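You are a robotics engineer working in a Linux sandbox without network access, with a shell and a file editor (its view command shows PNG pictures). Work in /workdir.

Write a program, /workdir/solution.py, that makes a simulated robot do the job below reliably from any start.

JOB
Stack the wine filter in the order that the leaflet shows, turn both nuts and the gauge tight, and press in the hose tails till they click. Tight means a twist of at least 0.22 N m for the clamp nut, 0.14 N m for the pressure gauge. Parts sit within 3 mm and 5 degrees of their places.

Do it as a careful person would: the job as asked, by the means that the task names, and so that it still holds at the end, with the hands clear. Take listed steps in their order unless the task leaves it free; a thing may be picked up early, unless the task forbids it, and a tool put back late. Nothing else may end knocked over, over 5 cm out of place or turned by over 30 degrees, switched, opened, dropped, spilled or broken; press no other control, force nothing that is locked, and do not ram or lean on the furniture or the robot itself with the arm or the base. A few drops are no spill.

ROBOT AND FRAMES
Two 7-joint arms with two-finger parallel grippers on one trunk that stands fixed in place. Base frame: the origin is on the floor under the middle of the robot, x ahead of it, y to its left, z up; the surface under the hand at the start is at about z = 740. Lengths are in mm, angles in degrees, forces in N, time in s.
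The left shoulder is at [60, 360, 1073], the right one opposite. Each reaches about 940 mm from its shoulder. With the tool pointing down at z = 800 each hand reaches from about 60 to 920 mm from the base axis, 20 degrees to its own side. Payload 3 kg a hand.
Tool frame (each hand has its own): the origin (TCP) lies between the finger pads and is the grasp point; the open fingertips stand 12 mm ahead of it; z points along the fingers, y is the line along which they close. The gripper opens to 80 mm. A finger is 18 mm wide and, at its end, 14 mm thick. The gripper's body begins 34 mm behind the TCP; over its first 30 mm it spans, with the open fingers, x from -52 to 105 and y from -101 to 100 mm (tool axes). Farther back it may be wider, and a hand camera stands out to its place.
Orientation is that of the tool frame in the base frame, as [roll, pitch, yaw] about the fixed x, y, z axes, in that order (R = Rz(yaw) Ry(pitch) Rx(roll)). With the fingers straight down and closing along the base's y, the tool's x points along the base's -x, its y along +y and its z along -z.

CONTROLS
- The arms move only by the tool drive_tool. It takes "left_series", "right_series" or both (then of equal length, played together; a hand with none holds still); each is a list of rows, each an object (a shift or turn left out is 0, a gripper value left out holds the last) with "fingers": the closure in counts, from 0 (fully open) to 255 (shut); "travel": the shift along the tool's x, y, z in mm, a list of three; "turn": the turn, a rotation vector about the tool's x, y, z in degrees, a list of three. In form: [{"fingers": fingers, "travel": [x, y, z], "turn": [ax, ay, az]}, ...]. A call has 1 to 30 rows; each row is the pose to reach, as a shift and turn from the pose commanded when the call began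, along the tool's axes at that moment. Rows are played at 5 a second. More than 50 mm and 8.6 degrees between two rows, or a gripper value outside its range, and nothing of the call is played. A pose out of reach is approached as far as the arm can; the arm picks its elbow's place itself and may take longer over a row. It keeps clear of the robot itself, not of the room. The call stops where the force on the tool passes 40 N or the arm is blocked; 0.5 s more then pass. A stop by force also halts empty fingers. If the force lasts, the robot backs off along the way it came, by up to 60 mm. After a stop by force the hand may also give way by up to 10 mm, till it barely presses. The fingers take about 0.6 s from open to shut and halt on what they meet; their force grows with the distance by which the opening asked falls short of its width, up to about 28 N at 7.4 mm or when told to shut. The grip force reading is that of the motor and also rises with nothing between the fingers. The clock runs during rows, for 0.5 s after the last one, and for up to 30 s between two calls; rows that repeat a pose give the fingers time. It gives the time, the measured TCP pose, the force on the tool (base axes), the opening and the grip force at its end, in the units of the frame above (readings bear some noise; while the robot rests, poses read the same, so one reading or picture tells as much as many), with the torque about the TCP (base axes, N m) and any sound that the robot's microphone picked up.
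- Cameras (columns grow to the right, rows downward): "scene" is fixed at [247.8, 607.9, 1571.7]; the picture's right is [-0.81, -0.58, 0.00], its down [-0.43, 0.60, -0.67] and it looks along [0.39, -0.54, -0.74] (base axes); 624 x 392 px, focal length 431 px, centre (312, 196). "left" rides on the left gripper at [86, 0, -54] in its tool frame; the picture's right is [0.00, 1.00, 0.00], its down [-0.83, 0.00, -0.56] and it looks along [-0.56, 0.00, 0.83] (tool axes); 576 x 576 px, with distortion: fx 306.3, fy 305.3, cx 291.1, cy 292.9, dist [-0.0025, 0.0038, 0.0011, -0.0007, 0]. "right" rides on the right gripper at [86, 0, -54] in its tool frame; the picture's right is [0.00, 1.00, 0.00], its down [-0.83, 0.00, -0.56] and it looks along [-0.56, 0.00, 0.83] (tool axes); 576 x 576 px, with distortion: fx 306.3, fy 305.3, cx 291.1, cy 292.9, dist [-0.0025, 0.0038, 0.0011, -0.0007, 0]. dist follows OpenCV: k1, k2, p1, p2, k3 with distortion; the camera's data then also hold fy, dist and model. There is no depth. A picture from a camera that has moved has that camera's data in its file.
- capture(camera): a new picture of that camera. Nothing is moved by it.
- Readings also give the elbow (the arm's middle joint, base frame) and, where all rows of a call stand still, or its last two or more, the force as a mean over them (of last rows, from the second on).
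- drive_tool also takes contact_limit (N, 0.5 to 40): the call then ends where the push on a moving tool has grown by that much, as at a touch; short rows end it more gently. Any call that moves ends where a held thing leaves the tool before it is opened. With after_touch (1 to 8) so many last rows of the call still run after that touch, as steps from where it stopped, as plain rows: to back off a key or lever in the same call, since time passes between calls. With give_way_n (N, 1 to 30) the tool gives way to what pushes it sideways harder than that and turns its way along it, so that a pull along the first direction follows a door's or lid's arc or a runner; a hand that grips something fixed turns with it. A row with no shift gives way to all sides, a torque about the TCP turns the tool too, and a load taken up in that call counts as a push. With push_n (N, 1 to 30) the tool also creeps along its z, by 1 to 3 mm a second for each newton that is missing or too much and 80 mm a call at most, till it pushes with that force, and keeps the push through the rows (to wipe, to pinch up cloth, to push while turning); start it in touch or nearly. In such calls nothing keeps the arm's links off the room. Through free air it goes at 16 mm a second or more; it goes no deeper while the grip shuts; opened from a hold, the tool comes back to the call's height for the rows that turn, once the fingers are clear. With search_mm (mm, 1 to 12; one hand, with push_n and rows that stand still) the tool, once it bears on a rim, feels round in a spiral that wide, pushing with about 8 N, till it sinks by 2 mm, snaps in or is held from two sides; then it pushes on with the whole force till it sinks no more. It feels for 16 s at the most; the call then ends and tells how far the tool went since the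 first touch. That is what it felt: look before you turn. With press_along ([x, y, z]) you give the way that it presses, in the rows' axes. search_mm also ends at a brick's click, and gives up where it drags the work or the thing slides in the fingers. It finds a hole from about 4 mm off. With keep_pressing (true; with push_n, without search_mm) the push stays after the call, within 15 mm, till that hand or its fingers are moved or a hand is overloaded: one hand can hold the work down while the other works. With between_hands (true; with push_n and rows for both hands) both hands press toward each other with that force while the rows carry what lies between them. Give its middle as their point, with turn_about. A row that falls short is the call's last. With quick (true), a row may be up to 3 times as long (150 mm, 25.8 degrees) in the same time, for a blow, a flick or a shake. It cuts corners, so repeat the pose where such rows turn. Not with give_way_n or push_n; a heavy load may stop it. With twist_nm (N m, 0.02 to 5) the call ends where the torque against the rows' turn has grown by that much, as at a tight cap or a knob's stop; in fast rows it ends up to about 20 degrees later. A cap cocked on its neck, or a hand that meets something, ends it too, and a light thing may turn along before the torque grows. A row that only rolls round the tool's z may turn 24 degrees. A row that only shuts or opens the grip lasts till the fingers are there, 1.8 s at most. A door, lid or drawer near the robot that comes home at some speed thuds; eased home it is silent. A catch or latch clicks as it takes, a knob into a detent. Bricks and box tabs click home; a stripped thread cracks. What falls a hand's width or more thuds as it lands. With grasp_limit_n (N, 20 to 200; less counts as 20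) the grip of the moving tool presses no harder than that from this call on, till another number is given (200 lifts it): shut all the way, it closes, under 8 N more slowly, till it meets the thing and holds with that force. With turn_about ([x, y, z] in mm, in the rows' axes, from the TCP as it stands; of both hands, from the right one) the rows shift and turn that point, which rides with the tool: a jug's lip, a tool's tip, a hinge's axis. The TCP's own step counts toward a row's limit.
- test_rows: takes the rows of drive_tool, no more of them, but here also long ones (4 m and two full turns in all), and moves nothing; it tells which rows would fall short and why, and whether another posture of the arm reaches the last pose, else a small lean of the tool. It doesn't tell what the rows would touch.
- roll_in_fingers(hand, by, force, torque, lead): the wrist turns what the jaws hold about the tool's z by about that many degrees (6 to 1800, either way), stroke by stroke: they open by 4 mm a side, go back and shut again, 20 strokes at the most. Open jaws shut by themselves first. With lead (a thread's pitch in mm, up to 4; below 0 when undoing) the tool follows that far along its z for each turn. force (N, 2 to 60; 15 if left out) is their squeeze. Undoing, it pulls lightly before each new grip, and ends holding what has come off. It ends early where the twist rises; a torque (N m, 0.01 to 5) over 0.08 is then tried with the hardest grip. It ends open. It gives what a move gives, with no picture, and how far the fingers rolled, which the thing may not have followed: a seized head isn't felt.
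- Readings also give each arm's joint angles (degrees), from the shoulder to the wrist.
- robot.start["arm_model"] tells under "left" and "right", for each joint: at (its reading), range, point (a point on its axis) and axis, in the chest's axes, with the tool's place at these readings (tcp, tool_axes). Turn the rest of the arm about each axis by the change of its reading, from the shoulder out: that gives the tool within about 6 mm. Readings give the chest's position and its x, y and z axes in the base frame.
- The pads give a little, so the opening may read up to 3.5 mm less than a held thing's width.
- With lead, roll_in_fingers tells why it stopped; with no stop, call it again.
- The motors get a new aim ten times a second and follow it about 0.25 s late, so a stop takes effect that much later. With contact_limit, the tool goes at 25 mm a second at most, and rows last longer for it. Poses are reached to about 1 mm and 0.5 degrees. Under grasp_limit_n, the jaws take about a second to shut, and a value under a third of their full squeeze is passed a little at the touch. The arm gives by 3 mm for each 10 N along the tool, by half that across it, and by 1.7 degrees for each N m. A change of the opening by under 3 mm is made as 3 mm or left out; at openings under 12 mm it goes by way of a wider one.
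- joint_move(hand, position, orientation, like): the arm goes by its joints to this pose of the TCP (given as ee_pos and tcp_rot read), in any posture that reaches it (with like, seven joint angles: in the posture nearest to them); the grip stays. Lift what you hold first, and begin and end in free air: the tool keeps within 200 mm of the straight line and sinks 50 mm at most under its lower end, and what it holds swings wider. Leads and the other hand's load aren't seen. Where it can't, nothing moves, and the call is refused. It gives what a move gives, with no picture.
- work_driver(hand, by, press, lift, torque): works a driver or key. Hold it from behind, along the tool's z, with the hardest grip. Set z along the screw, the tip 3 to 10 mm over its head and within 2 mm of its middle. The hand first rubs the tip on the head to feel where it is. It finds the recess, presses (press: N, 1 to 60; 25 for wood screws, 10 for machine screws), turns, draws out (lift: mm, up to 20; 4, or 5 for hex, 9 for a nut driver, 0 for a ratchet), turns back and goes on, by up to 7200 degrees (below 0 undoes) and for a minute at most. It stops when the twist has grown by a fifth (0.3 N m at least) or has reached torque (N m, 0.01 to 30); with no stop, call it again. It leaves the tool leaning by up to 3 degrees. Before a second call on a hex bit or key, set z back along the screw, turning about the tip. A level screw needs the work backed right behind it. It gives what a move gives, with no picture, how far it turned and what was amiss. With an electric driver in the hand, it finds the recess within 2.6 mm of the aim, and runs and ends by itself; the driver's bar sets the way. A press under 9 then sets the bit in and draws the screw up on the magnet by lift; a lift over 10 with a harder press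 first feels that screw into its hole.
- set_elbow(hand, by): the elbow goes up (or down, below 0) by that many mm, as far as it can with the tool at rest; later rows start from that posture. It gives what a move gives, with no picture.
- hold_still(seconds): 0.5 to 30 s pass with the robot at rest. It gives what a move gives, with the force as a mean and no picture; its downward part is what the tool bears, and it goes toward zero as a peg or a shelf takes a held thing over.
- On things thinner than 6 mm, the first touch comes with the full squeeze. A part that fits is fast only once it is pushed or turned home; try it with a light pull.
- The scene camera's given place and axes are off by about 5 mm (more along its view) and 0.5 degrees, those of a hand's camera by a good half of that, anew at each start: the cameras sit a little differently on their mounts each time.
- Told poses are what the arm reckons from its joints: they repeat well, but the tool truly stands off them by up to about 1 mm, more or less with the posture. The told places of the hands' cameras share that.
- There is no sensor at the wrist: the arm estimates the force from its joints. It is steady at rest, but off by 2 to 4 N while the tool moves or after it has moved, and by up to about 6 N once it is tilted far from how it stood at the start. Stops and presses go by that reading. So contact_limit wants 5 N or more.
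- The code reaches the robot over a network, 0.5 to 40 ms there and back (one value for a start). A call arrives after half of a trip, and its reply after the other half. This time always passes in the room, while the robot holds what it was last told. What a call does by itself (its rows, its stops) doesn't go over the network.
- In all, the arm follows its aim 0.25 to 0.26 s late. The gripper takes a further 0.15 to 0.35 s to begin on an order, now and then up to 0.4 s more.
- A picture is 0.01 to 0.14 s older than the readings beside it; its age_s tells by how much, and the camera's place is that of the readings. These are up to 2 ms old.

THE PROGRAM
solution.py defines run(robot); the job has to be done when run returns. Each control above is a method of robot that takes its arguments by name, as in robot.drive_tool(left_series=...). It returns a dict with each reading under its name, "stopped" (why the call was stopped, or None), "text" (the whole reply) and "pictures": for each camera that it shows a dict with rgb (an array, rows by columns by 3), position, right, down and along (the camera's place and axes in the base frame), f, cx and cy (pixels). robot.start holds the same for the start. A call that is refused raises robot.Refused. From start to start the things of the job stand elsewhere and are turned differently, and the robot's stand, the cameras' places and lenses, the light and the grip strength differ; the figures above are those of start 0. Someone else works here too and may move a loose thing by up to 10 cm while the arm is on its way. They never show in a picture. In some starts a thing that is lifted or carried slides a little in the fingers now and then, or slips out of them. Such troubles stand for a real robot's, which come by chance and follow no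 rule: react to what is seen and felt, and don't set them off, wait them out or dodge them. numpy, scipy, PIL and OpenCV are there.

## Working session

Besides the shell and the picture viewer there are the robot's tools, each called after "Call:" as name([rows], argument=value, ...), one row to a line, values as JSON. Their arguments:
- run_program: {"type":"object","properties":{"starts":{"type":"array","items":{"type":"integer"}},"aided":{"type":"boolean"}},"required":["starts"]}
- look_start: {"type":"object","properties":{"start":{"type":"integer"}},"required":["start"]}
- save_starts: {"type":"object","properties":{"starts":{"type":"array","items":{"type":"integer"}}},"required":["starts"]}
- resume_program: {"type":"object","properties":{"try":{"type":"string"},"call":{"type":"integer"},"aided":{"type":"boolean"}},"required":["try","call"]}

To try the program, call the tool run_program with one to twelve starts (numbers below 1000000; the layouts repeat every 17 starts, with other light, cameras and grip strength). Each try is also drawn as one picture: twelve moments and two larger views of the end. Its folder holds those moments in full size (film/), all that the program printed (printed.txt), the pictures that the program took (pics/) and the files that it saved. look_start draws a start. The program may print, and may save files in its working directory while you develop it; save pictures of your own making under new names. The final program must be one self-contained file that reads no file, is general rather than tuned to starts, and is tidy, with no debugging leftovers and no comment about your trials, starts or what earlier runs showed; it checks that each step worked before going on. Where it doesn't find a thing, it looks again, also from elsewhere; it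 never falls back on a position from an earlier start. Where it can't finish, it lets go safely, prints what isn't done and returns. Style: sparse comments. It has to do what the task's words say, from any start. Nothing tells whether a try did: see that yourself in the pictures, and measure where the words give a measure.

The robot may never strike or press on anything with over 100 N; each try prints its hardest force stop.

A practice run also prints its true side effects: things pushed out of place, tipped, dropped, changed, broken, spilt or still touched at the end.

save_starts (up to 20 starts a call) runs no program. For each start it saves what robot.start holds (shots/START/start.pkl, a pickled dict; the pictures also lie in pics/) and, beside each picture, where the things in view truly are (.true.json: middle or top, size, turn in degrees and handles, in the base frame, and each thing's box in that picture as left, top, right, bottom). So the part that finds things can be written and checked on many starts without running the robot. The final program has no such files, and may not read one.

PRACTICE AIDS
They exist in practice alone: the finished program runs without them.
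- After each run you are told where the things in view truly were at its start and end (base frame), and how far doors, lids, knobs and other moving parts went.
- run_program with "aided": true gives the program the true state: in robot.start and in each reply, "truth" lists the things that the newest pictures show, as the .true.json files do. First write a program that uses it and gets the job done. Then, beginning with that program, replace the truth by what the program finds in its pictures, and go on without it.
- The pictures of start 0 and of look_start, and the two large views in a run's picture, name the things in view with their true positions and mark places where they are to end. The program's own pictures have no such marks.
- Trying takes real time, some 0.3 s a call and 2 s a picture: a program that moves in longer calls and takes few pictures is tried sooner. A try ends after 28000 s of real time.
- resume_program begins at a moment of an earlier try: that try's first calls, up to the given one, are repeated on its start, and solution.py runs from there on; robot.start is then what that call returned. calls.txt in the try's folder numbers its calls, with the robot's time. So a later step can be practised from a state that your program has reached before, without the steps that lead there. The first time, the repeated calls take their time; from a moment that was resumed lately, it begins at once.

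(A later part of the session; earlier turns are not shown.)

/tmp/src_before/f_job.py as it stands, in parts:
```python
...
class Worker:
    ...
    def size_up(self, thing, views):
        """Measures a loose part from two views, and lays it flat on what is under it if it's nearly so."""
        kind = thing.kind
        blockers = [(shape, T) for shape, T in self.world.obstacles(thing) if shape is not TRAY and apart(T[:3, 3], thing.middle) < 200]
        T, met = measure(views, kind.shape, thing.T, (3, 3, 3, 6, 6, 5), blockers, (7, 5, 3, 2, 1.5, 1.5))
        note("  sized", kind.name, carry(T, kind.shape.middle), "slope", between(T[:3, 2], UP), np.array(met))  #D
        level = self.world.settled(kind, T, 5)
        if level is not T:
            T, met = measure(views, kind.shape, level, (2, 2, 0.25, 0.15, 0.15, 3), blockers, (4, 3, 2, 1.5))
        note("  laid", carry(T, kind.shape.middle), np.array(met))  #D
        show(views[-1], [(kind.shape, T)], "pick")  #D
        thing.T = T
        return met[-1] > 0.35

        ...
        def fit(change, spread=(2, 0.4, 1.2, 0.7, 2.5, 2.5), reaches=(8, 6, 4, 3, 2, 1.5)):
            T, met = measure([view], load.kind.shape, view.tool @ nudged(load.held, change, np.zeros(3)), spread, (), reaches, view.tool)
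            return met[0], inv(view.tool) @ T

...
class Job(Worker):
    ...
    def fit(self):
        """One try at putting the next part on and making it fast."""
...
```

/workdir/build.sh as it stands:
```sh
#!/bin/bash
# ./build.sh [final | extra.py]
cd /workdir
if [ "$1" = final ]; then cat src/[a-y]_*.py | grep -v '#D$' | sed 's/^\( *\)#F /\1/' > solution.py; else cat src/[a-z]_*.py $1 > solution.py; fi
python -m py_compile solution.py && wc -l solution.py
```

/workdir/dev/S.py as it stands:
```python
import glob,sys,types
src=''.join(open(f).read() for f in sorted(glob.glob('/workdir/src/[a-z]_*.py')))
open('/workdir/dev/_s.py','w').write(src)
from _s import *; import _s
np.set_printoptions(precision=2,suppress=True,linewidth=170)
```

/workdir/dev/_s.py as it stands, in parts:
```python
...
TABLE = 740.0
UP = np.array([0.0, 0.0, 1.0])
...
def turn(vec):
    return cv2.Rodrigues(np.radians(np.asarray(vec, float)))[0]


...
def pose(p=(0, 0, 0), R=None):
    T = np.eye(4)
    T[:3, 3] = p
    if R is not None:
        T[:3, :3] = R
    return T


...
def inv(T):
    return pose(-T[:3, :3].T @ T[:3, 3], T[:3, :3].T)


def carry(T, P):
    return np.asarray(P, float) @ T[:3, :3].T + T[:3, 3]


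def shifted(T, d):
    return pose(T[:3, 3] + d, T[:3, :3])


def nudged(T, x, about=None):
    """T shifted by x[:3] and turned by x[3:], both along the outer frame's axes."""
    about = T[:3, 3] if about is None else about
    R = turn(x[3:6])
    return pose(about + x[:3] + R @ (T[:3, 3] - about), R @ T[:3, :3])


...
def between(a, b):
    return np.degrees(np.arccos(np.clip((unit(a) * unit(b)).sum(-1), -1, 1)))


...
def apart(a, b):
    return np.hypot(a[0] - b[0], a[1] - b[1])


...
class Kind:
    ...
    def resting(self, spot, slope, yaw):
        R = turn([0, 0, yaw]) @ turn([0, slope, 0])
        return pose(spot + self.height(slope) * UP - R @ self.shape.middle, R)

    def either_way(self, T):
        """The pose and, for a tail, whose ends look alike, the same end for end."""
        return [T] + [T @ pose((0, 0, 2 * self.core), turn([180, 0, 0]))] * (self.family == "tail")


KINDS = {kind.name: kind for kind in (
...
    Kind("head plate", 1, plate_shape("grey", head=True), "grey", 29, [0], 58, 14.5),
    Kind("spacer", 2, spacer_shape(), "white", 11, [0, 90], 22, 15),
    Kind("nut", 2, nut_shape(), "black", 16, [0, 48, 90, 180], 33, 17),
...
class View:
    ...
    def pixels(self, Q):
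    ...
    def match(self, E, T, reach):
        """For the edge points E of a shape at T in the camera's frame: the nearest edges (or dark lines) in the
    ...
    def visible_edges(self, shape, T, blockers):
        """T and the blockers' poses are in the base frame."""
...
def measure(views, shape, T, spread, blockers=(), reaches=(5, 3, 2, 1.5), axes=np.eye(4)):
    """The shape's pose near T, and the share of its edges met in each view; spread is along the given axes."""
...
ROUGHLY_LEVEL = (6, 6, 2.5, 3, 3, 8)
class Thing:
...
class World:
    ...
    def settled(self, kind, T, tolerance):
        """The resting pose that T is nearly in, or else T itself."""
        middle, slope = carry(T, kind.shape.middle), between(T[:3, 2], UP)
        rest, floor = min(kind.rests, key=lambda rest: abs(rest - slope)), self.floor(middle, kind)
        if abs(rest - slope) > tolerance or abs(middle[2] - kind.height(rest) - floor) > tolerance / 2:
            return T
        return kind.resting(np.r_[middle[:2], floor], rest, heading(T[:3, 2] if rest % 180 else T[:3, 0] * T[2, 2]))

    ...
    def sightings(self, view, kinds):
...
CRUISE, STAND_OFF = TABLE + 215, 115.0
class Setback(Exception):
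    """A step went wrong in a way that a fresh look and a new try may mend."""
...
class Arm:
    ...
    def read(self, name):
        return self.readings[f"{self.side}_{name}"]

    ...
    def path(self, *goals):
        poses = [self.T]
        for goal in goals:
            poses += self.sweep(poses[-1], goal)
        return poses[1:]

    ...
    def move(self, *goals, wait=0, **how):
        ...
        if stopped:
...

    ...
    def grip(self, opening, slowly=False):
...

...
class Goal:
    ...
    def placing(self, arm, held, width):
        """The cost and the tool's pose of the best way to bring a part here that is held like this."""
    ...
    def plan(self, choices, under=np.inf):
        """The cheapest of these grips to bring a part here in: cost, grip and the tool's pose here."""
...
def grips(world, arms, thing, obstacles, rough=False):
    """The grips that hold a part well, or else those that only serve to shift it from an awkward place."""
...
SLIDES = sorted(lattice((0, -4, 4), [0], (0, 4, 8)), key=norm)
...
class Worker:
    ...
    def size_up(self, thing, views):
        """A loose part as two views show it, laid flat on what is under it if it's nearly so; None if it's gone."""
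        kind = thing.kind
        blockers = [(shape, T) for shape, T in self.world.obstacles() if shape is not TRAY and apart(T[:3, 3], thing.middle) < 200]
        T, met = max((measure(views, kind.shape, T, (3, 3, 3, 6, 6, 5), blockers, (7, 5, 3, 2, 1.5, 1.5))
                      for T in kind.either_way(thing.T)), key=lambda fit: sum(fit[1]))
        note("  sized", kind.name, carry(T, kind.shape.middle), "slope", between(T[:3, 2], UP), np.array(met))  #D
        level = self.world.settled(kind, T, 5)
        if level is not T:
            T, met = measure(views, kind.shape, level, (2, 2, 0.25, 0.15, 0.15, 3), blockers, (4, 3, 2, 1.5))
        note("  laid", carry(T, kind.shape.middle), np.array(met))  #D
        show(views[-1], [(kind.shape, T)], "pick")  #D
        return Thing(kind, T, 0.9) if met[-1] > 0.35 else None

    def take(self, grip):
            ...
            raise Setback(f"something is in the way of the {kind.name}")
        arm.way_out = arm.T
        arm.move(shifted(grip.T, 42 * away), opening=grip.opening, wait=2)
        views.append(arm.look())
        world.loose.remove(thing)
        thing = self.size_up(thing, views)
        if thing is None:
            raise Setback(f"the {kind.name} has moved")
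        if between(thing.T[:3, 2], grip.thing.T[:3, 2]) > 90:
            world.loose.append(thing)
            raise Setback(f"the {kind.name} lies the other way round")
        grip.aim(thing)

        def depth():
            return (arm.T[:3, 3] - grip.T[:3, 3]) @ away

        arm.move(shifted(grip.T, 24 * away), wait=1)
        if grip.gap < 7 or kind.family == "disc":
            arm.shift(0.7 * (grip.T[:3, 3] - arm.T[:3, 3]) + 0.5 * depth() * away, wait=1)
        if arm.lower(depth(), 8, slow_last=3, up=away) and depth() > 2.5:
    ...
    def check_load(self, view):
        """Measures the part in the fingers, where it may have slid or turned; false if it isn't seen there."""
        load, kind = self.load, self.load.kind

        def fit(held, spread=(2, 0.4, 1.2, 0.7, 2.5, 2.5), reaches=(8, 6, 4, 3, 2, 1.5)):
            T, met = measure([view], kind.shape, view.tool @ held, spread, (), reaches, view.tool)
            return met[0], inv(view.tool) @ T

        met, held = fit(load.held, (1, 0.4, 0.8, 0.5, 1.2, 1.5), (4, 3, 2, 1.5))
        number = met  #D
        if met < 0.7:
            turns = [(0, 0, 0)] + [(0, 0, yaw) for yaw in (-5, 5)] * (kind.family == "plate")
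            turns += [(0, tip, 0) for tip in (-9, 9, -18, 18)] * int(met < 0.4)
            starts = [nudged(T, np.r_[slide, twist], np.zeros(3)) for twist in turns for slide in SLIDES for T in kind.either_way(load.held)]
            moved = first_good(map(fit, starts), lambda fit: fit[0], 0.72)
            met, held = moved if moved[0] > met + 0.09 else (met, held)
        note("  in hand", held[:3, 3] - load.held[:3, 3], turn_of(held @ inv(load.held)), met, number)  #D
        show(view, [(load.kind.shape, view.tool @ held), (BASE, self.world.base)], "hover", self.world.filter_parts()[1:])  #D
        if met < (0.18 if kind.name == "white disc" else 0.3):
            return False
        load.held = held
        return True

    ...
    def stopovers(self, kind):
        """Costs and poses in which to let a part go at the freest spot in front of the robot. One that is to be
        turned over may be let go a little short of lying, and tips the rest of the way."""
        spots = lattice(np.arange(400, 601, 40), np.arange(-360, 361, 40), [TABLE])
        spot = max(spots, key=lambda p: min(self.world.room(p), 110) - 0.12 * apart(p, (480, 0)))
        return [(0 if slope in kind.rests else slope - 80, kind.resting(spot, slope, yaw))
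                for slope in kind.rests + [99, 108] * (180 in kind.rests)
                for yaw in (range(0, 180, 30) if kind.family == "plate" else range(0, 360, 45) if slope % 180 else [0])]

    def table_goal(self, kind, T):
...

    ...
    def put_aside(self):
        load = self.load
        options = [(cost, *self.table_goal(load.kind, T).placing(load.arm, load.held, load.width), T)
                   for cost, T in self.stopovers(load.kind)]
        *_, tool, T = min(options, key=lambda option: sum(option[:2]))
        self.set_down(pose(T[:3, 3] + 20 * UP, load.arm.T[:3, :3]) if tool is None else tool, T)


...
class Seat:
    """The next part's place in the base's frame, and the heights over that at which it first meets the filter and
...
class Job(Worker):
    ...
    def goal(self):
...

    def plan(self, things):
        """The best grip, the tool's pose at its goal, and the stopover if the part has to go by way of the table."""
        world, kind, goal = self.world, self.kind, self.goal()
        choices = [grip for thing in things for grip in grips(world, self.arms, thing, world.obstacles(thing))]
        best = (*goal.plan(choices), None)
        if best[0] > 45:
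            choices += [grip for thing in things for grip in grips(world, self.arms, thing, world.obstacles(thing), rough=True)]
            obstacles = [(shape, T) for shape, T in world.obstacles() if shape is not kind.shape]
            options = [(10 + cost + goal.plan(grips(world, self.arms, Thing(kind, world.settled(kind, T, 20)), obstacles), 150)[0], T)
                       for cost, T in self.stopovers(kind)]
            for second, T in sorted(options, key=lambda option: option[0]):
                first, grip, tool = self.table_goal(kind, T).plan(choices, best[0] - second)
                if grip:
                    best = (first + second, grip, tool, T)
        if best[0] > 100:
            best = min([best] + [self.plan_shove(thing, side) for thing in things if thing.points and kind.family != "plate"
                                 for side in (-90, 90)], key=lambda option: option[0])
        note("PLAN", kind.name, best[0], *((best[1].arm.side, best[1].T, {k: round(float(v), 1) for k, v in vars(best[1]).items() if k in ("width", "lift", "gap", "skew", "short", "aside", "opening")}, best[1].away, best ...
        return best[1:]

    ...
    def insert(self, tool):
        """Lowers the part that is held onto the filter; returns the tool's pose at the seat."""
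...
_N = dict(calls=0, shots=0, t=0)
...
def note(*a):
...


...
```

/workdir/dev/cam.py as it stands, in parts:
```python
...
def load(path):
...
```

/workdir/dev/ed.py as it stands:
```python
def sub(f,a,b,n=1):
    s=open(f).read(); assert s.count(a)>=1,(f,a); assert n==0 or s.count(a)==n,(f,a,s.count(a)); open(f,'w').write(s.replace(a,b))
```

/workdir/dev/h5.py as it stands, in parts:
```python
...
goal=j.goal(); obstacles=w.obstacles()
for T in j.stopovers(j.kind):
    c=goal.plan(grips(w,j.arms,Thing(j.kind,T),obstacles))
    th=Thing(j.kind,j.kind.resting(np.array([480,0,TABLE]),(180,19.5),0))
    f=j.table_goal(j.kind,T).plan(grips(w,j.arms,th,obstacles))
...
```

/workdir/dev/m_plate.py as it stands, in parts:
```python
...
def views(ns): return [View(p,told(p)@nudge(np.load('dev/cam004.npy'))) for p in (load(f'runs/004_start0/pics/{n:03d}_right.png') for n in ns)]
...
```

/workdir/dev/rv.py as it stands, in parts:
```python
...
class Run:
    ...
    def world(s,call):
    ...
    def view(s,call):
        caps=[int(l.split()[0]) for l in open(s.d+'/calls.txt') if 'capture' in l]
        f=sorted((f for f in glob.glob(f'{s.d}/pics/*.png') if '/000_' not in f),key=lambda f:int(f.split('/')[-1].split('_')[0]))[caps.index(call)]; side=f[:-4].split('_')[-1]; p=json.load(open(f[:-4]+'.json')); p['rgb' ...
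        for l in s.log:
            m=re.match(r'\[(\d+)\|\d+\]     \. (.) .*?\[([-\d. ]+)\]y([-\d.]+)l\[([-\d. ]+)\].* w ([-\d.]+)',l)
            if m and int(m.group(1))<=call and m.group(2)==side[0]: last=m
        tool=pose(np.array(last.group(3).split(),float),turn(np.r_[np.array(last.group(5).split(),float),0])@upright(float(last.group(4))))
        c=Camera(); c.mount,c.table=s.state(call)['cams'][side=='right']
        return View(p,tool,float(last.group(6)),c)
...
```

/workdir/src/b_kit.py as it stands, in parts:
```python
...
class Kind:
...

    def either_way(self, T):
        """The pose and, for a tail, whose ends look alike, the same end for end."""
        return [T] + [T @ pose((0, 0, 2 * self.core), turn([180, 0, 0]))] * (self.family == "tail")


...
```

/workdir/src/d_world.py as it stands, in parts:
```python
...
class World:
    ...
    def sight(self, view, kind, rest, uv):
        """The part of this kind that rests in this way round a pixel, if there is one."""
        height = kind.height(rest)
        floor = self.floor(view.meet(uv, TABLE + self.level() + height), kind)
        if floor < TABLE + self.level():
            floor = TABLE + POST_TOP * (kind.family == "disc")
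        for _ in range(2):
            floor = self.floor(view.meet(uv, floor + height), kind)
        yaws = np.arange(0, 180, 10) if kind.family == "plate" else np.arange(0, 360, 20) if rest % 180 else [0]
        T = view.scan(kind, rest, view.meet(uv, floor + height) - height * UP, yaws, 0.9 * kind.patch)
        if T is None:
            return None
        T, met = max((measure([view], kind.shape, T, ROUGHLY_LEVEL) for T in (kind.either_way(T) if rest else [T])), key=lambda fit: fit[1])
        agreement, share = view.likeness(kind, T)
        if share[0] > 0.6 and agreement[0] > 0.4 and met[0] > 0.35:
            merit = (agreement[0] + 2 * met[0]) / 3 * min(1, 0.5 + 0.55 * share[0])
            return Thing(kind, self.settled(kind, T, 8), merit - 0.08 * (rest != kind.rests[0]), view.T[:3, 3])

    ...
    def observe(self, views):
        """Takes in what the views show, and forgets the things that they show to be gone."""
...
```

View /workdir/view/a.png

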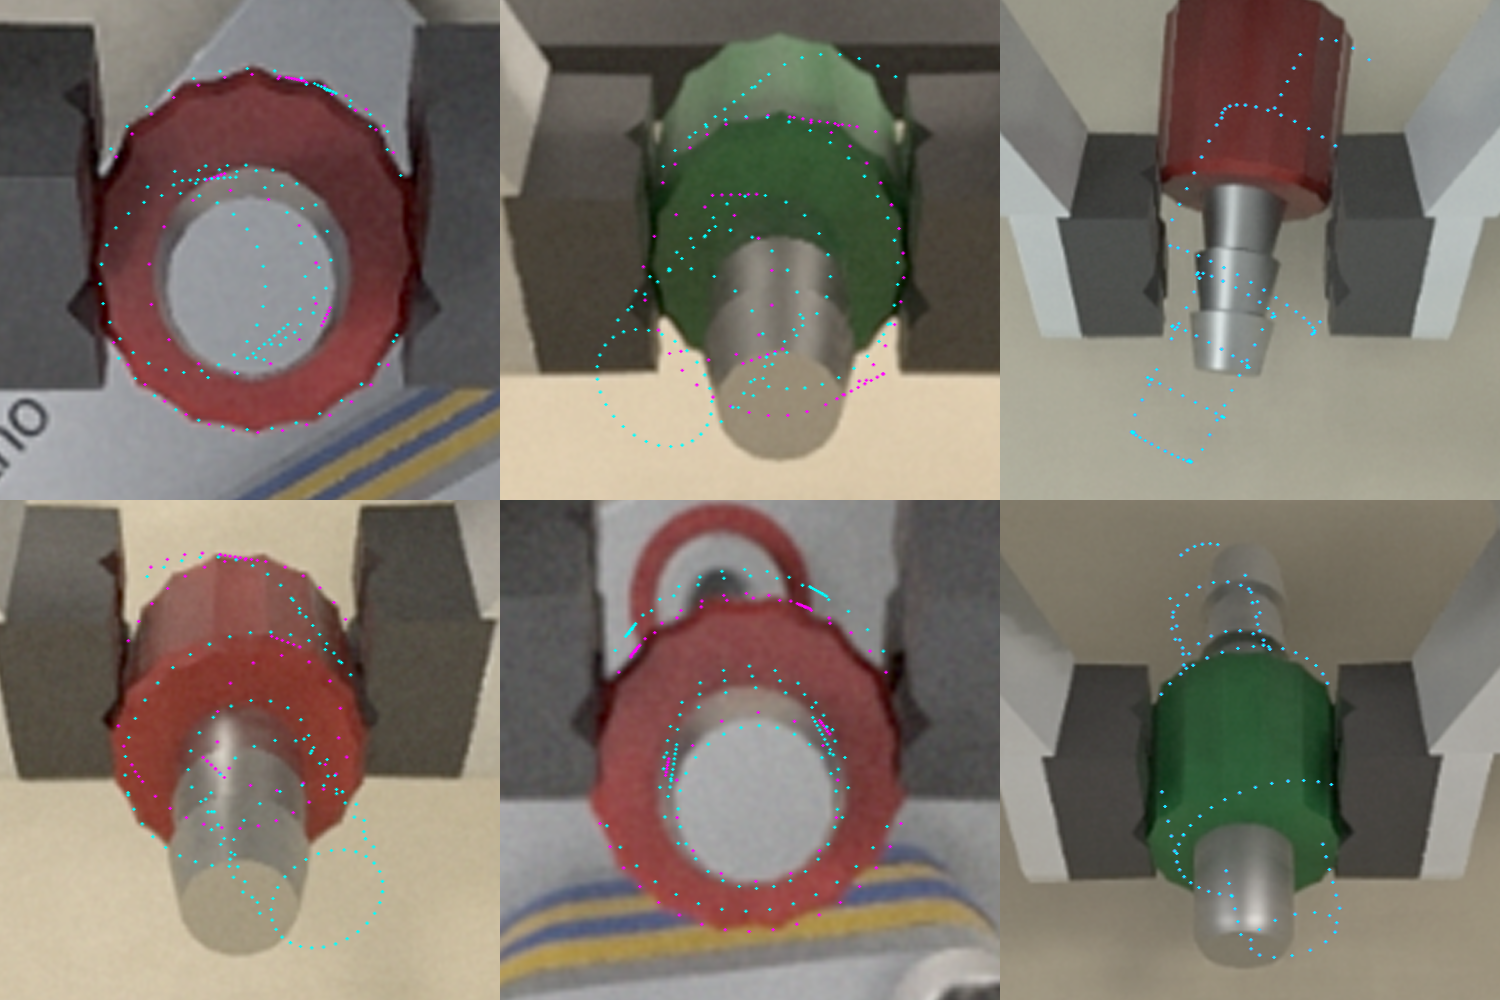

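```bash
cd /workdir && python - <<'EOF'
import sys; sys.path.insert(0,'dev')
from ed import sub
j='src/f_job.py'
sub(j,'''            starts = [nudged(T, np.r_[slide, twist], np.zeros(3)) for twist in turns for slide in SLIDES for T in kind.either_way(load.held)]
''','''            starts = [nudged(load.held, np.r_[slide, twist], np.zeros(3)) for twist in turns for slide in SLIDES]
''')
sub(j,'"""Costs and poses in which','"""Slopes and poses in which')
sub(j,'''        return [(0 if slope in kind.rests else slope - 80, kind.resting(spot, slope, yaw))
                for slope in kind.rests + [99, 108] * (180 in kind.rests)
''','''        return [(slope, kind.resting(spot, slope, yaw)) for slope in kind.rests + [99, 108] * (180 in kind.rests)
''')
sub(j,'''        options = [(cost, *self.table_goal(load.kind, T).placing(load.arm, load.held, load.width), T)
                   for cost, T in self.stopovers(load.kind)]
''','''        options = [(abs(slope - load.kind.rests[0]) / 2, *self.table_goal(load.kind, T).placing(load.arm, load.held, load.width), T)
                   for slope, T in self.stopovers(load.kind)]
''')
sub(j,'''            options = [(10 + cost + goal.plan(grips(world, self.arms, Thing(kind, world.settled(kind, T, 20)), obstacles), 150)[0], T)
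                       for cost, T in self.stopovers(kind)]
''','''            options = [(goal.plan(grips(world, self.arms, Thing(kind, world.settled(kind, T, 20)), obstacles), 150)[0]
                        + (10 if slope in kind.rests else slope - 70), T) for slope, T in self.stopovers(kind)]
''')
EOF
cat > dev/h7.py <<'EOF'
# both ways round on all logged pick pictures of tails
from rv import *
import _s
for d in sorted(glob.glob('/workdir/runs/02[59]*')):
    r=Run(d.split('/')[-1]); caps=[int(l.split()[0]) for l in open(r.d+'/calls.txt') if 'capture' in l]
    for l in r.log:
        m=re.match(r'\[(\d+)\|.*sized (.*? tail) \[([^]]*)\] slope ([\d.]+)',l)
        if not m or abs(float(m.group(4))-90)>5: continue
        c=int(m.group(1)); kind=KINDS[m.group(2)]; mid=np.array(m.group(3).split(),float); i=caps.index(c); views=[r.view(caps[i-1]),r.view(c)]; w=r.world(c)
        w.loose=[]; w.built=[t for t in w.built if t.kind is not kind]
        row=[]
        for v in views:
            s=[t for t in w.sightings(v,[kind]) if apart(t.middle,mid)<15]
            t=max(s,key=lambda t:t.merit) if s else None; row.append(t)
        t=row[0] or row[1]
        if t is None: print(d[-12:],c,'none'); continue
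        fits=[measure(views,kind.shape,T,(3,3,3,6,6,5),[],(7,5,3,2,1.5,1.5)) for T in kind.either_way(t.T)]
        print(d[-12:],c,kind.name,[x and (round(x.heading),round(x.merit,2)) for x in row],np.array(fits[0][1]),np.array(fits[1][1]),flush=True)
EOF
cd dev; time python h7.py
```

```text
025_start156 501 red tail [(-137, np.float64(0.68)), (43, np.float64(0.67))] [0.56 0.67] [0.5  0.68]
025_start156 527 green tail [(-3, np.float64(0.67)), (-4, np.float64(0.67))] [0.53 0.56] [0.33 0.34]
025_start158 480 red tail [(-31, np.float64(0.64)), (-31, np.float64(0.67))] [0.53 0.57] [0.39 0.39]
025_start158 508 green tail [(-19, np.float64(0.75)), (162, np.float64(0.7))] [0.62 0.67] [0.59 0.69]
025_start162 504 red tail [(-57, np.float64(0.68)), (-57, np.float64(0.59))] [0.58 0.49] [0.41 0.36]
025_start162 531 red tail [(-50, np.float64(0.75)), (-51, np.float64(0.73))] [0.68 0.72] [0.57 0.65]
025_start162 562 green tail [(90, np.float64(0.74)), (90, np.float64(0.72))] [0.58 0.64] [0.49 0.63]
025_start166 604 red tail [(-25, np.float64(0.65)), (-24, np.float64(0.67))] [0.52 0.57] [0.39 0.35]
025_start166 620 red tail [(-45, np.float64(0.73)), (-45, np.float64(0.7))] [0.66 0.72] [0.58 0.64]
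025_start166 651 green tail [(147, np.float64(0.68)), (147, np.float64(0.65))] [0.54 0.59] [0.5  0.58]
029_start159 510 red tail [(3, np.float64(0.68)), (3, np.float64(0.68))] [0.62 0.64] [0.34 0.4 ]
029_start159 541 red tail [(4, np.float64(0.72)), (4, np.float64(0.72))] [0.64 0.69] [0.55 0.51]
029_start159 563 red tail [(6, np.float64(0.75)), (-178, np.float64(0.47))] [0.69 0.68] [0.57 0.62]
029_start159 592 red tail [(-90, np.float64(0.72)), (-90, np.float64(0.72))] [0.64 0.69] [0.55 0.66]
029_start159 621 green tail [(-145, np.float64(0.71)), (-145, np.float64(0.72))] [0.53 0.62] [0.52 0.49]
029_start160 464 red tail [(170, np.float64(0.72)), (170, np.float64(0.72))] [0.55 0.49] [0.35 0.62]
029_start160 492 green tail [(-113, np.float64(0.7)), (-113, np.float64(0.74))] [0.58 0.7 ] [0.48 0.55]
029_start160 525 green tail [(-90, np.float64(0.73)), (-90, np.float64(0.72))] [0.65 0.67] [0.55 0.65]
029_start161 459 red tail [(-69, np.float64(0.73)), (-68, np.float64(0.75))] [0.64 0.69] [0.54 0.61]
029_start161 487 green tail [(80, np.float64(0.78)), (80, np.float64(0.76))] [0.74 0.72] [0.47 0.48]
029_start161 504 green tail [(45, np.float64(0.8)), (45, np.float64(0.75))] [0.73 0.71] [0.59 0.62]
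029_start164 484 red tail [(-78, np.float64(0.7)), (-78, np.float64(0.69))] [0.57 0.65] [0.49 0.62]
029_start164 519 green tail [(-35, np.float64(0.77)), (-35, np.float64(0.76))] [0.72 0.73] [0.46 0.47]
029_start164 539 green tail [(0, np.float64(0.72)), (-180, np.float64(0.67))] [0.46 0.58] [0.45 0.6 ]
029_start165 474 red tail [(174, np.float64(0.68)), (174, np.float64(0.71))] [0.56 0.73] [0.5  0.66]
029_start165 512 green tail [(58, np.float64(0.8)), (58, np.float64(0.73))] [0.77 0.67] [0.5  0.47]
029_start167 454 red tail [(100, np.float64(0.75)), (100, np.float64(0.76))] [0.68 0.71] [0.47 0.49]
029_start167 471 red tail [(45, np.float64(0.68)), (45, np.float64(0.71))] [0.57 0.65] [0.54 0.65]
029_start167 503 green tail [(-152, np.float64(0.7)), (-152, np.float64(0.69))] [0.56 0.64] [0.52 0.62]
029_start168 483 red tail [(-49, np.float64(0.73)), (-49, np.float64(0.74))] [0.62 0.68] [0.41 0.48]
029_start168 500 red tail [(-44, np.float64(0.7)), (137, np.float64(0.58))] [0.6  0.71] [0.55 0.64]
029_start168 538 green tail [(-170, np.float64(0.7)), (9, np.float64(0.66))] [0.59 0.64] [0.5  0.65]
real	0m9.530s
user	0m9.456s
sys	0m0.147s
```

```bash
cd /workdir/dev && cat > h7.py <<'EOF'
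from rv import *
import _s
def ev(v,kind,T,lo):
    E=v.visible_edges(kind.shape,T,[]); E=E[E[:,2]>lo]; C=inv(v.T)@T
    g,n,t=v.match(E,C,1.5); miss=((v.pixels(carry(C,E[:,:3]))-g)*n).sum(1); return (t*np.exp(-miss**2)).sum(),E[:,6].sum()
for d in sorted(glob.glob('/workdir/runs/02[59]*')):
    r=Run(d.split('/')[-1]); caps=[int(l.split()[0]) for l in open(r.d+'/calls.txt') if 'capture' in l]
    for l in r.log:
        m=re.match(r'\[(\d+)\|.*sized (.*? tail) \[([^]]*)\] slope ([\d.]+)',l)
        if not m or abs(float(m.group(4))-90)>5: continue
        c=int(m.group(1)); kind=KINDS[m.group(2)]; mid=np.array(m.group(3).split(),float); i=caps.index(c); views=[r.view(caps[i-1]),r.view(c)]; w=r.world(c)
        w.loose=[]; w.built=[t for t in w.built if t.kind is not kind]
        t=max([t for t in w.sightings(views[0],[kind]) if apart(t.middle,mid)<15],key=lambda t:t.merit)
        fits=[measure(views,kind.shape,T,(3,3,3,6,6,5),[],(7,5,3,2,1.5,1.5)) for T in kind.either_way(t.T)]
        single=[[measure([v],kind.shape,T,ROUGHLY_LEVEL)[0] for T in kind.either_way(fits[0][0])] for v in views]
        s=''
        for Ts,v in [([f[0] for f in fits],v) for v in views]+list(zip(single,views)):
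            e=np.array([ev(v,kind,T,-9) for T in Ts]); sc=e[:,0]-0.3*e[:,1]; s+=f' {sc[0]:5.0f}{sc[1]:4.0f} |'
        print(d[-3:],c,s,flush=True)
EOF
python h7.py
```

```text
156 501     33  21 |    45  33 |    40  29 |    46  34 |
156 527     27   3 |    29   4 |    30   5 |    30   6 |
158 480     27  11 |    30  11 |    28  14 |    34   8 |
158 508     41  32 |    45  34 |    46  36 |    46  35 |
162 504     30  14 |    22   7 |    32  10 |    25   1 |
162 531     48  30 |    53  30 |    49  31 |    53  29 |
162 562     34  20 |    42  29 |    45  29 |    47  34 |
166 604     25  11 |    30   6 |    29  12 |    30   6 |
166 620     46  31 |    51  30 |    46  32 |    51  29 |
166 651     29  21 |    35  25 |    34  28 |    38  25 |
159 510     38   6 |    41  13 |    41  12 |    43  14 |
159 541     45  30 |    48  23 |    47  30 |    49  24 |
159 563     51  32 |    48  34 |    53  32 |    48  35 |
159 592     42  28 |    47  31 |    46  29 |    51  32 |
159 621     29  24 |    39  17 |    41  25 |    49  29 |
160 464     31   6 |    22  29 |    44  26 |    52  34 |
160 492     36  20 |    48  22 |    39  26 |    50  31 |
160 525     44  27 |    45  31 |    44  27 |    45  28 |
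161 459     43  26 |    47  28 |    46  28 |    51  29 |
161 487     52  21 |    47  22 |    52  21 |    47  22 |
161 504     53  32 |    50  27 |    55  32 |    51  30 |
164 484     34  21 |    43  28 |    41  28 |    47  30 |
164 519     49  22 |    50  21 |    50  23 |    51  20 |
164 539     18  18 |    34  25 |    40  31 |    39  31 |
165 474     33  22 |    52  32 |    39  25 |    54  32 |
165 512     52  25 |    32  20 |    53  25 |    36  22 |
167 454     45  21 |    46  25 |    48  22 |    49  26 |
167 471     34  27 |    43  31 |    38  31 |    50  32 |
167 503     33  24 |    41  28 |    38  26 |    42  28 |
168 483     38  14 |    43  23 |    45  20 |    44  23 |
168 500     38  27 |    49  30 |    41  28 |    54  32 |
168 538     37  22 |    41  30 |    43  26 |    45  32 |
```

```bash
cd /workdir && python - <<'EOF'
import sys; sys.path.insert(0,'dev')
from ed import sub
j='src/f_job.py'; w='src/d_world.py'; k='src/b_kit.py'
sub(j,'''        T, met = max((measure(views, kind.shape, T, (3, 3, 3, 6, 6, 5), blockers, (7, 5, 3, 2, 1.5, 1.5))
                      for T in kind.either_way(thing.T)), key=lambda fit: sum(fit[1]))
''','''        T, met = measure(views, kind.shape, thing.T, (3, 3, 3, 6, 6, 5), blockers, (7, 5, 3, 2, 1.5, 1.5))
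''')
sub(j,'''        if between(thing.T[:3, 2], grip.thing.T[:3, 2]) > 90:
            world.loose.append(thing)
            raise Setback(f"the {kind.name} lies the other way round")
''','')
sub(j,'Thing(kind, T, 0.9) if met[-1]','Thing(kind, T) if met[-1]')
sub(w,'''        T, met = max((measure([view], kind.shape, T, ROUGHLY_LEVEL) for T in (kind.either_way(T) if rest else [T])), key=lambda fit: fit[1])
''','''        end_for_end = [T @ pose(2 * kind.core * UP, turn([180, 0, 0]))] * (kind.family == "tail" and rest == 90)
        T, met = max((measure([view], kind.shape, T, ROUGHLY_LEVEL) for T in [T] + end_for_end),
                     key=lambda fit: (fit[1][0] - 0.3) * view.visible_edges(kind.shape, fit[0], ())[:, 6].sum())
''')
s=open(k).read(); a=s.index('\n    def either_way'); b=s.index('\n\nKINDS'); open(k,'w').write(s[:a]+s[b:])
EOF
sed -n 136,160p src/b_kit.py
cat > dev/h8.py <<'EOF'
# replay of the first survey with the present detector, against the logged world
from rv import *
import time
from multiprocessing import Pool
def one(d):
    r=Run(d.split('/')[-1]); caps=[int(l.split()[0]) for l in open(r.d+'/calls.txt') if 'capture' in l]
    w=r.world(55); old=w.loose; w.loose=[]; views=[r.view(c) for c in caps[:8]]; t0=time.time(); w.observe(views); s=f'{d[-3:]} {time.time()-t0:.0f}s {len(old)} {len(w.loose)}'
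    for t in w.loose:
        o=min(old,key=lambda o:apart(o.middle,t.middle)+99*(o.kind is not t.kind)); a=between(o.T[:3,2],t.T[:3,2])
        if apart(o.middle,t.middle)>2 or a>10: s+=f'\n   {t.kind.name} {t.middle} slope {between(t.T[:3,2],UP):.0f} m {t.merit:.2f} | was {o.kind.name} {o.middle} {a:.0f} m {o.merit:.2f}'
    return s
if __name__=='__main__':
    with Pool(2) as p:
        for s in p.imap(one,sorted(glob.glob('/workdir/runs/02[59]*'))): print(s,flush=True)
EOF
cd dev; time python h8.py
```

```text
class Kind:
    """A sort of part: its shape, its main colour and that patch's radius, the slopes of its axis at which it can
    rest, and the width and height at which it is gripped."""

    def __init__(self, name, count, shape, paints, patch, rests, width=0, grip=0):
        self.name, self.count, self.shape, self.paints, self.patch = name, count, shape, paints.split(), patch
        self.rests, self.width, self.grip = rests, width, grip
        self.family = name.split()[-1]
        widest = max(shape.solids, key=lambda solid: solid.hi[0])
        self.core = (widest.lo[2] + widest.hi[2]) / 2

    def height(self, slope):
        """How high its middle is over what it touches."""
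        down, across = way(slope)[:2]
        return max(solid.hi[0] * across + (self.shape.middle[2] - z) * down
                   for solid in self.shape.solids for z in (solid.lo[2], solid.hi[2]))

    def resting(self, spot, slope, yaw):
        R = turn([0, 0, yaw]) @ turn([0, slope, 0])
        return pose(spot + self.height(slope) * UP - R @ self.shape.middle, R)


KINDS = {kind.name: kind for kind in (
    *(Kind(f"{c} disc", n, disc_shape(c), c, 23, [0], 47, 7) for c, n in (("white", 2), ("black", 1), ("brown", 2))),
    *(Kind(f"{c} plate", 2, plate_shape(c), c, 29, [0], 58, 14.5) for c in ("blue", "yellow")),
156 19s 17 17
158 27s 17 17
162 23s 17 17
166 20s 17 17
155 27s 17 17
159 17s 17 17
160 19s 17 17
161 20s 17 17
164 20s 17 17
165 21s 17 17
   green tail [ 755.95 -110.71  750.8 ] slope 90 m 0.78 | was green tail [ 751.08 -119.2   750.8 ] 180 m 0.72
167 23s 17 17
168 22s 17 17
real	2m16.033s
user	3m52.566s
sys	0m1.685s
```

```bash
cd /workdir && for f in runs/0[12]*/log.txt; do grep -H "left the tool" $f | grep -v SETBACK | sed -e 's/ q \[[^]]*\]//' -e 's/F \[.*\] w/w/' | cut -c6-175; done | head -30; cat src/z_dev.py | sed -n 1,91p
```

```text
022_start103/log.txt:[119|194]     . l drive 7   [640.9 190.3 839.7]y-60.8l[-0.67 -0.03] w 42.90 0.10 stopped in row 4 (left hand): the held thing left the tool; the comm
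022_start103/log.txt:[153|248]     . l drive 16   [ 553.7 -181.2  955.2]y-102.8l[ 0.03 -0.31] w 42.50 0.10 stopped in row 5 (left hand): the held thing left the tool; the
022_start103/log.txt:[335|503]     . l drive 1 112  [641.2 190.  844.1]y-73.0l[-0.26 -0.18] w 44.90 27.60 stopped in row 1 (left hand): the held thing left the tool; the 
022_start107/log.txt:[51|105]     . l drive 17   [647.9  70.2 954.6]y-48.0l[-0.22 -0.2 ] w 43.50 0.10 stopped in row 12 (left hand): the held thing left the tool; the com
023_start125/log.txt:[270|419]     . l drive 19   [ 600.3 -158.9  928.9]y-157.3l[0.37 0.15] w 5.40 0.00 stopped in row 5 (left hand): the held thing left the tool; the co
023_start127/log.txt:[412|591]     . l drive 22   [727.7  81.7 901.6]y-164.8l[-0.19 -0.05] w 0.00 33.40 stopped in row 3 (left hand): the held thing left the tool; the co
023_start130/log.txt:[292|418]     . r drive 14   [381.1  11.7 877.4]y70.2l[0.13 0.06] w 0.00 31.50 stopped in row 4 (right hand): the held thing left the tool; the comma
023_start134/log.txt:[234|357]     . l drive 21   [568.8 378.6 956. ]y-67.9l[-0.22  0.02] w 0.00 28.30 stopped in row 14 (left hand): the held thing left the tool; the co
023_start134/log.txt:[251|388]     . l drive 14   [558.  435.7 878.3]y-64.6l[-0.31  0.19] w 0.00 26.20 stopped in row 4 (left hand): the held thing left the tool; the com
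025_start158/log.txt:[144|215]     . l drive 24   [692.7 488.5 955.1]y2.2l[0.19 0.21] w 0.00 25.10 stopped in row 12 (left hand): the held thing left the tool; the comman
025_start166/log.txt:[260|362]     . l drive 19   [598.1 265.1 908.3]y-22.2l[-0.05  0.13] w 0.00 24.60 stopped in row 4 (left hand): the held thing left the tool; the com
025_start166/log.txt:[284|393]     . l drive 18   [593.5 248.9 898.6]y-30.8l[-0.02 -0.22] w 5.30 0.00 stopped in row 4 (left hand): the held thing left the tool; the comm


# dev helpers
import pickle, os, time as _time
from PIL import Image
np.set_printoptions(precision=2, suppress=True, linewidth=200)
_N = dict(calls=0, shots=0, t=0)
_log = open("log.txt", "w", buffering=1) if not os.path.exists("src") else None


def _fmt(x):
    if isinstance(x, np.ndarray) and x.shape == (4, 4):
        if x[2, 2] < 0:
            lean, yaw = lean_and_yaw(x)
            return f"{x[:3, 3]}y{yaw:.1f}l{lean[:2]}"
        return f"{x[:3, 3]}r{turn_of(x)}"
    if isinstance(x, (float, np.floating)): return f"{x:.2f}"
    if isinstance(x, tuple): return "(" + " ".join(map(_fmt, x)) + ")"
    return str(x)


def note(*a):
    print(f"[{_N['calls']}|{_N['t']:.0f}]", *map(_fmt, a), file=_log)


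def trace(arm, control, arguments, reply):
    _N['calls'] += 1; _N['t'] = reply.get('time', _N['t'])
    if control in ("capture",): return
    how = {k: v for k, v in arguments.items() if not k.endswith("series") and k != "hand"}
    rows = arguments.get(arm.side + "_series", [{}])
    extra = {k: v for k, v in reply.items() if not k.startswith(('left_', 'right_', 'chest', 'text', 'pict', 'time', 'truth', 'stopped', 'stops so', 'left j', 'right j'))}
    note("    .", arm.side[0], control[:5], len(rows), rows[0].get("fingers", ""), how or "", arm.T, "F", np.array(arm.read("contact_force")), np.array(arm.read("torque")),
         "w", arm.opening, arm.read("finger_force"), "q", np.round(arm.read("joint angles")).astype(int), (reply.get("stopped") or "")[:200], extra or "")


def show(view, items, tag, blockers=(), size=480):
    uvs = []
    for i, (shape, T) in enumerate(items):
        uvs.append(view.project(carry(T, view.visible_edges(shape, T, list(blockers) + list(items[:i]))[:, :3])))
    uv = np.vstack(uvs + [view.project(carry(items[0][1], items[0][0].middle))[None]])
    c = (uv.min(0) + uv.max(0)) / 2; s = size / ((uv.max(0) - uv.min(0)).max() + 40)
    M = np.array([[-s, 0, size / 2 + s * c[0]], [0, -s, size / 2 + s * c[1]]])
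    im = cv2.warpAffine((255 * (view.rgb / 255.) ** 0.8).astype(np.uint8), M, (size, size), flags=cv2.INTER_CUBIC)
    for k, u in enumerate(uvs):
        for q in u @ M[:, :2].T + M[:, 2]:
            cv2.circle(im, (int(q[0] * 16), int(q[1] * 16)), 12, [(255, 0, 255), (0, 255, 255), (255, 255, 0)][k % 3], -1, cv2.LINE_AA, 4)
    cv2.putText(im, f"{_N['calls']} {tag}", (4, 16), 0, 0.55, (255, 0, 0), 2)
    _N['shots'] += 1
    Image.fromarray(im).save(f"v{_N['shots']:03d}_{_N['calls']}_{tag}.jpg", quality=88)


def show_world(world, views):
    note("world: leaflet", world.leaflet, "tray", world.tray)
    for t in world.loose: note("   ", t.kind.name, t.middle, round(between(t.T[:3, 2], UP)), t.merit)


def checkpoint(job, **more):
    w = job.world
    state = dict(base=w.base, tray=w.tray, leaflet=w.leaflet, loose=[(t.kind.name, t.T, t.merit) for t in w.loose], built=[(t.kind.name, t.T, t.merit) for t in w.built],
                 cams=[(a.camera.mount, a.camera.table) for a in job.arms], calls=_N['calls'], more=more)
    pickle.dump(state, open(f"state_{_N['calls']}.pkl", "wb"))
    note("checkpoint", _N['calls'], len(w.built))


def resume(job):
    if job.left.robot.start["time"] < 1: return False
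    s = pickle.load(open("/workdir/resume.pkl", "rb")); w = job.world
    w.base, w.tray, w.leaflet = s['base'], s['tray'], s['leaflet']
    w.loose, w.built = ([Thing(KINDS[n], T, m) for n, T, m in s[k]] for k in ('loose', 'built'))
    for a, (m, t) in zip(job.arms, s['cams']): a.camera.mount, a.camera.table = m, t
    _N['calls'] = s['calls']; job.more = s['more']
    return True


def inject(job):
    return np.zeros(3)



def probe_next(job, view):
    w = job.world; n = len(w.built) + 1
    if n >= len(LEAFLET_ORDER) or job.kind.family in TWISTS and False: return
    w.built.append(Thing(job.kind, job.seat.T))
    kind = KINDS[LEAFLET_ORDER[n]]; seat = Seat(w, kind); place = w.base @ seat.T; parts = w.filter_parts(); fits = []
    if view.inside(view.project(place[:3, 3]), 60):
        for z in (0, seat.rest, *np.arange(seat.rest + 4, seat.lead_in, 4)):
            T, met = measure([view], kind.shape, shifted(place, z * UP), (0.7, 0.7, 2, 2, 2, 1), [(RODS, w.base)] + parts[1:])
            fits.append((met[0] * min(view.likeness(kind, T, spill_weight=0)[0][0] / 0.5, 1), len(fits), T))
        met, _, T = max(fits)
        note("  absent", kind.name, met, "through", view.shows_through(kind.shape, T, parts), view.likeness(kind, T, spill_weight=0)[0])
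    w.built.pop()
```

```bash
cd /workdir && cat > dev/x_drop.py <<'EOF'


_insert, _trace = Job.insert, trace
def _dropping(self, tool):
    if not hasattr(self, "rng"): self.rng = np.random.default_rng(int(abs(self.world.base[:2, 3]).sum() * 1000))
    rng, arm = self.rng, self.load.arm
    if not getattr(self.seat, "tested", False):
        self.seat.tested = True
        if rng.random() < {"disc": 0.06, "plate": 0.06, "gauge": 0.9, "nut": 0.6}.get(self.kind.family, 0.3):
            u = 0.0 if rng.random() < 0.6 else rng.random() * 0.8
            p = arm.T[:3, 3] * (1 - u) + tool[:3, 3] * u; p[2] = rng.uniform(870, 930) if u == 0 else CRUISE
            arm.move(shifted(arm.T, (p[2] - arm.T[2, 3]) * UP))
            arm.move(pose(p, turn(np.r_[rng.normal(0, 5, 2), 0]) @ arm.T[:3, :3]))
            arm.grip(self.load.width + 5); arm.grip(0)
            note("DROPPED", self.kind.name, arm.T)
            raise Setback(f"test drop of the {self.kind.name}")
    return _insert(self, tool)
Job.insert = _dropping
def trace(*a):
    _trace(*a)
    if _N['calls'] in (1250,): raise RuntimeError("too many calls")
EOF
./build.sh dev/x_drop.py && python -c "import solution" && cd dev && sed -i 's/(180,19.5)/180/; s/for T in j.stopovers/for s,T in j.stopovers/; s/Thing(j.kind,T),obstacles/Thing(j.kind,w.settled(j.kind,T,20)),obstacles/' h5.py && cat >> h5.py <<'EOF'
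for name in ('gauge','nut'):
    w=r.world(455 if name=='gauge' else 380); j.world=w; j.kind=KINDS[name]; j.seat=Seat(w,j.kind); w.loose=[t for t in w.loose if t.kind is not j.kind]
    for slope,yaw in ((180,0),(90,0),(90,100),(j.kind.rests[1],0),(j.kind.rests[1],200)):
        t0=time.time(); print(slope,end=' '); j.plan([Thing(j.kind,j.kind.resting(np.array([480,0,TABLE]),slope,yaw))]); print(round(time.time()-t0),'s')
EOF
python h5.py | sed -e 's/{.*}//' | awk 'NR%4==0 || NR>34' | cut -c1-220
```

```text
1963 solution.py
[480. -15. 744.] 51 90 second 8.1 (37.0, 90.0) first inf None
[480.  15. 744.] 51 -90 second 7.8 (45.0, -90.00000000000001) first inf None
[480. -20. 760.] 90 90 second 23.1 (-30.0, 270.0) first inf None
[480.  20. 760.] 90 -90 second 22.7 (-30.0, 89.99999999999999) first inf None
[466. -14. 766.] 99 45 second 28.9 (45.0, 45.0) first 18.8 (-30, 240)
[494.  14. 766.] 99 -135 second 24.9 (49.0, -135.0) first 18.3 (-30, 165)
[467. -13. 771.] 108 45 second 28.9 (45.0, 45.0) first 14.1 (-20, 180)
[493.  13. 771.] 108 -135 second 24.9 (49.0, -135.0) first 14.0 (-20, 150)
180 [0|0] PLAN gauge 69.73 right [480.     0.   756.09]y165.0l[ 7.76 28.98]  [0. 0. 1.] None [480.    -3.37 762.12]y90.0l[-51.   0.] stopover [480.    19.26 765.71]y-90.0l[-81.   0.]
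25 s
90 [0|0] PLAN gauge 21.98 right [492.5    0.   759.85]y180.0l[ 0. 30.]  [0. 0. 1.] None [662.97 149.16 885.82]y-180.0l[  0.03 -60.  ] stopover None
3 s
90 [0|0] PLAN gauge 23.62 left [477.83  12.31 759.85]y-80.0l[-29.54  -5.21]  [0. 0. 1.] None [662.97 149.16 885.82]y-180.0l[  0.03 -60.  ] stopover None
2 s
51 [0|0] PLAN gauge 8.58 right [489.71   0.   763.75]y-0.0l[ 0. 37.]  [0. 0. 1.] None [662.97 149.16 885.82]y52.5l[11.12 -8.52] stopover None
2 s
51 [0|0] PLAN gauge 7.75 left [470.87  -3.32 763.75]y-160.0l[ 15.39 -42.29]  [0. 0. 1.] None [662.97 149.16 885.82]y-52.5l[-4.75 -3.66] stopover None
1 s
180 [0|0] PLAN nut 68.34 left [480.     0.   756.09]y-120.0l[-25.98  15.  ]  [0. 0. 1.] None [480.    -6.02 758.32]y-90.0l[51. -0.] stopover [480.    -9.88 758.93]y90.0l[81. -0.]
29 s
90 [0|0] PLAN nut 19.04 left [487.     0.   756.09]y180.0l[ 0. 30.]  [0. 0. 1.] None [663.1  215.36 886.51]y45.3l[-42.65  42.2 ] stopover None
2 s
90 [0|0] PLAN nut 20.31 left [478.78   6.89 756.09]y-80.0l[-29.54  -5.21]  [0. 0. 1.] None [663.1  215.36 886.51]y45.3l[-42.65  42.2 ] stopover None
2 s
48 [0|0] PLAN nut 8.25 left [485.2    0.   757.62]y-0.0l[ 0. 37.]  [0. 0. 1.] None [663.03 215.3  886.51]y-44.7l[-7.75 -7.84] stopover None
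1 s
48 [0|0] PLAN nut 7.69 left [475.11  -1.78 757.62]y-160.0l[ 15.39 -42.29]  [0. 0. 1.] None [663.03 215.3  886.51]y-29.7l[-1.5  -2.63] stopover None
1 s
```

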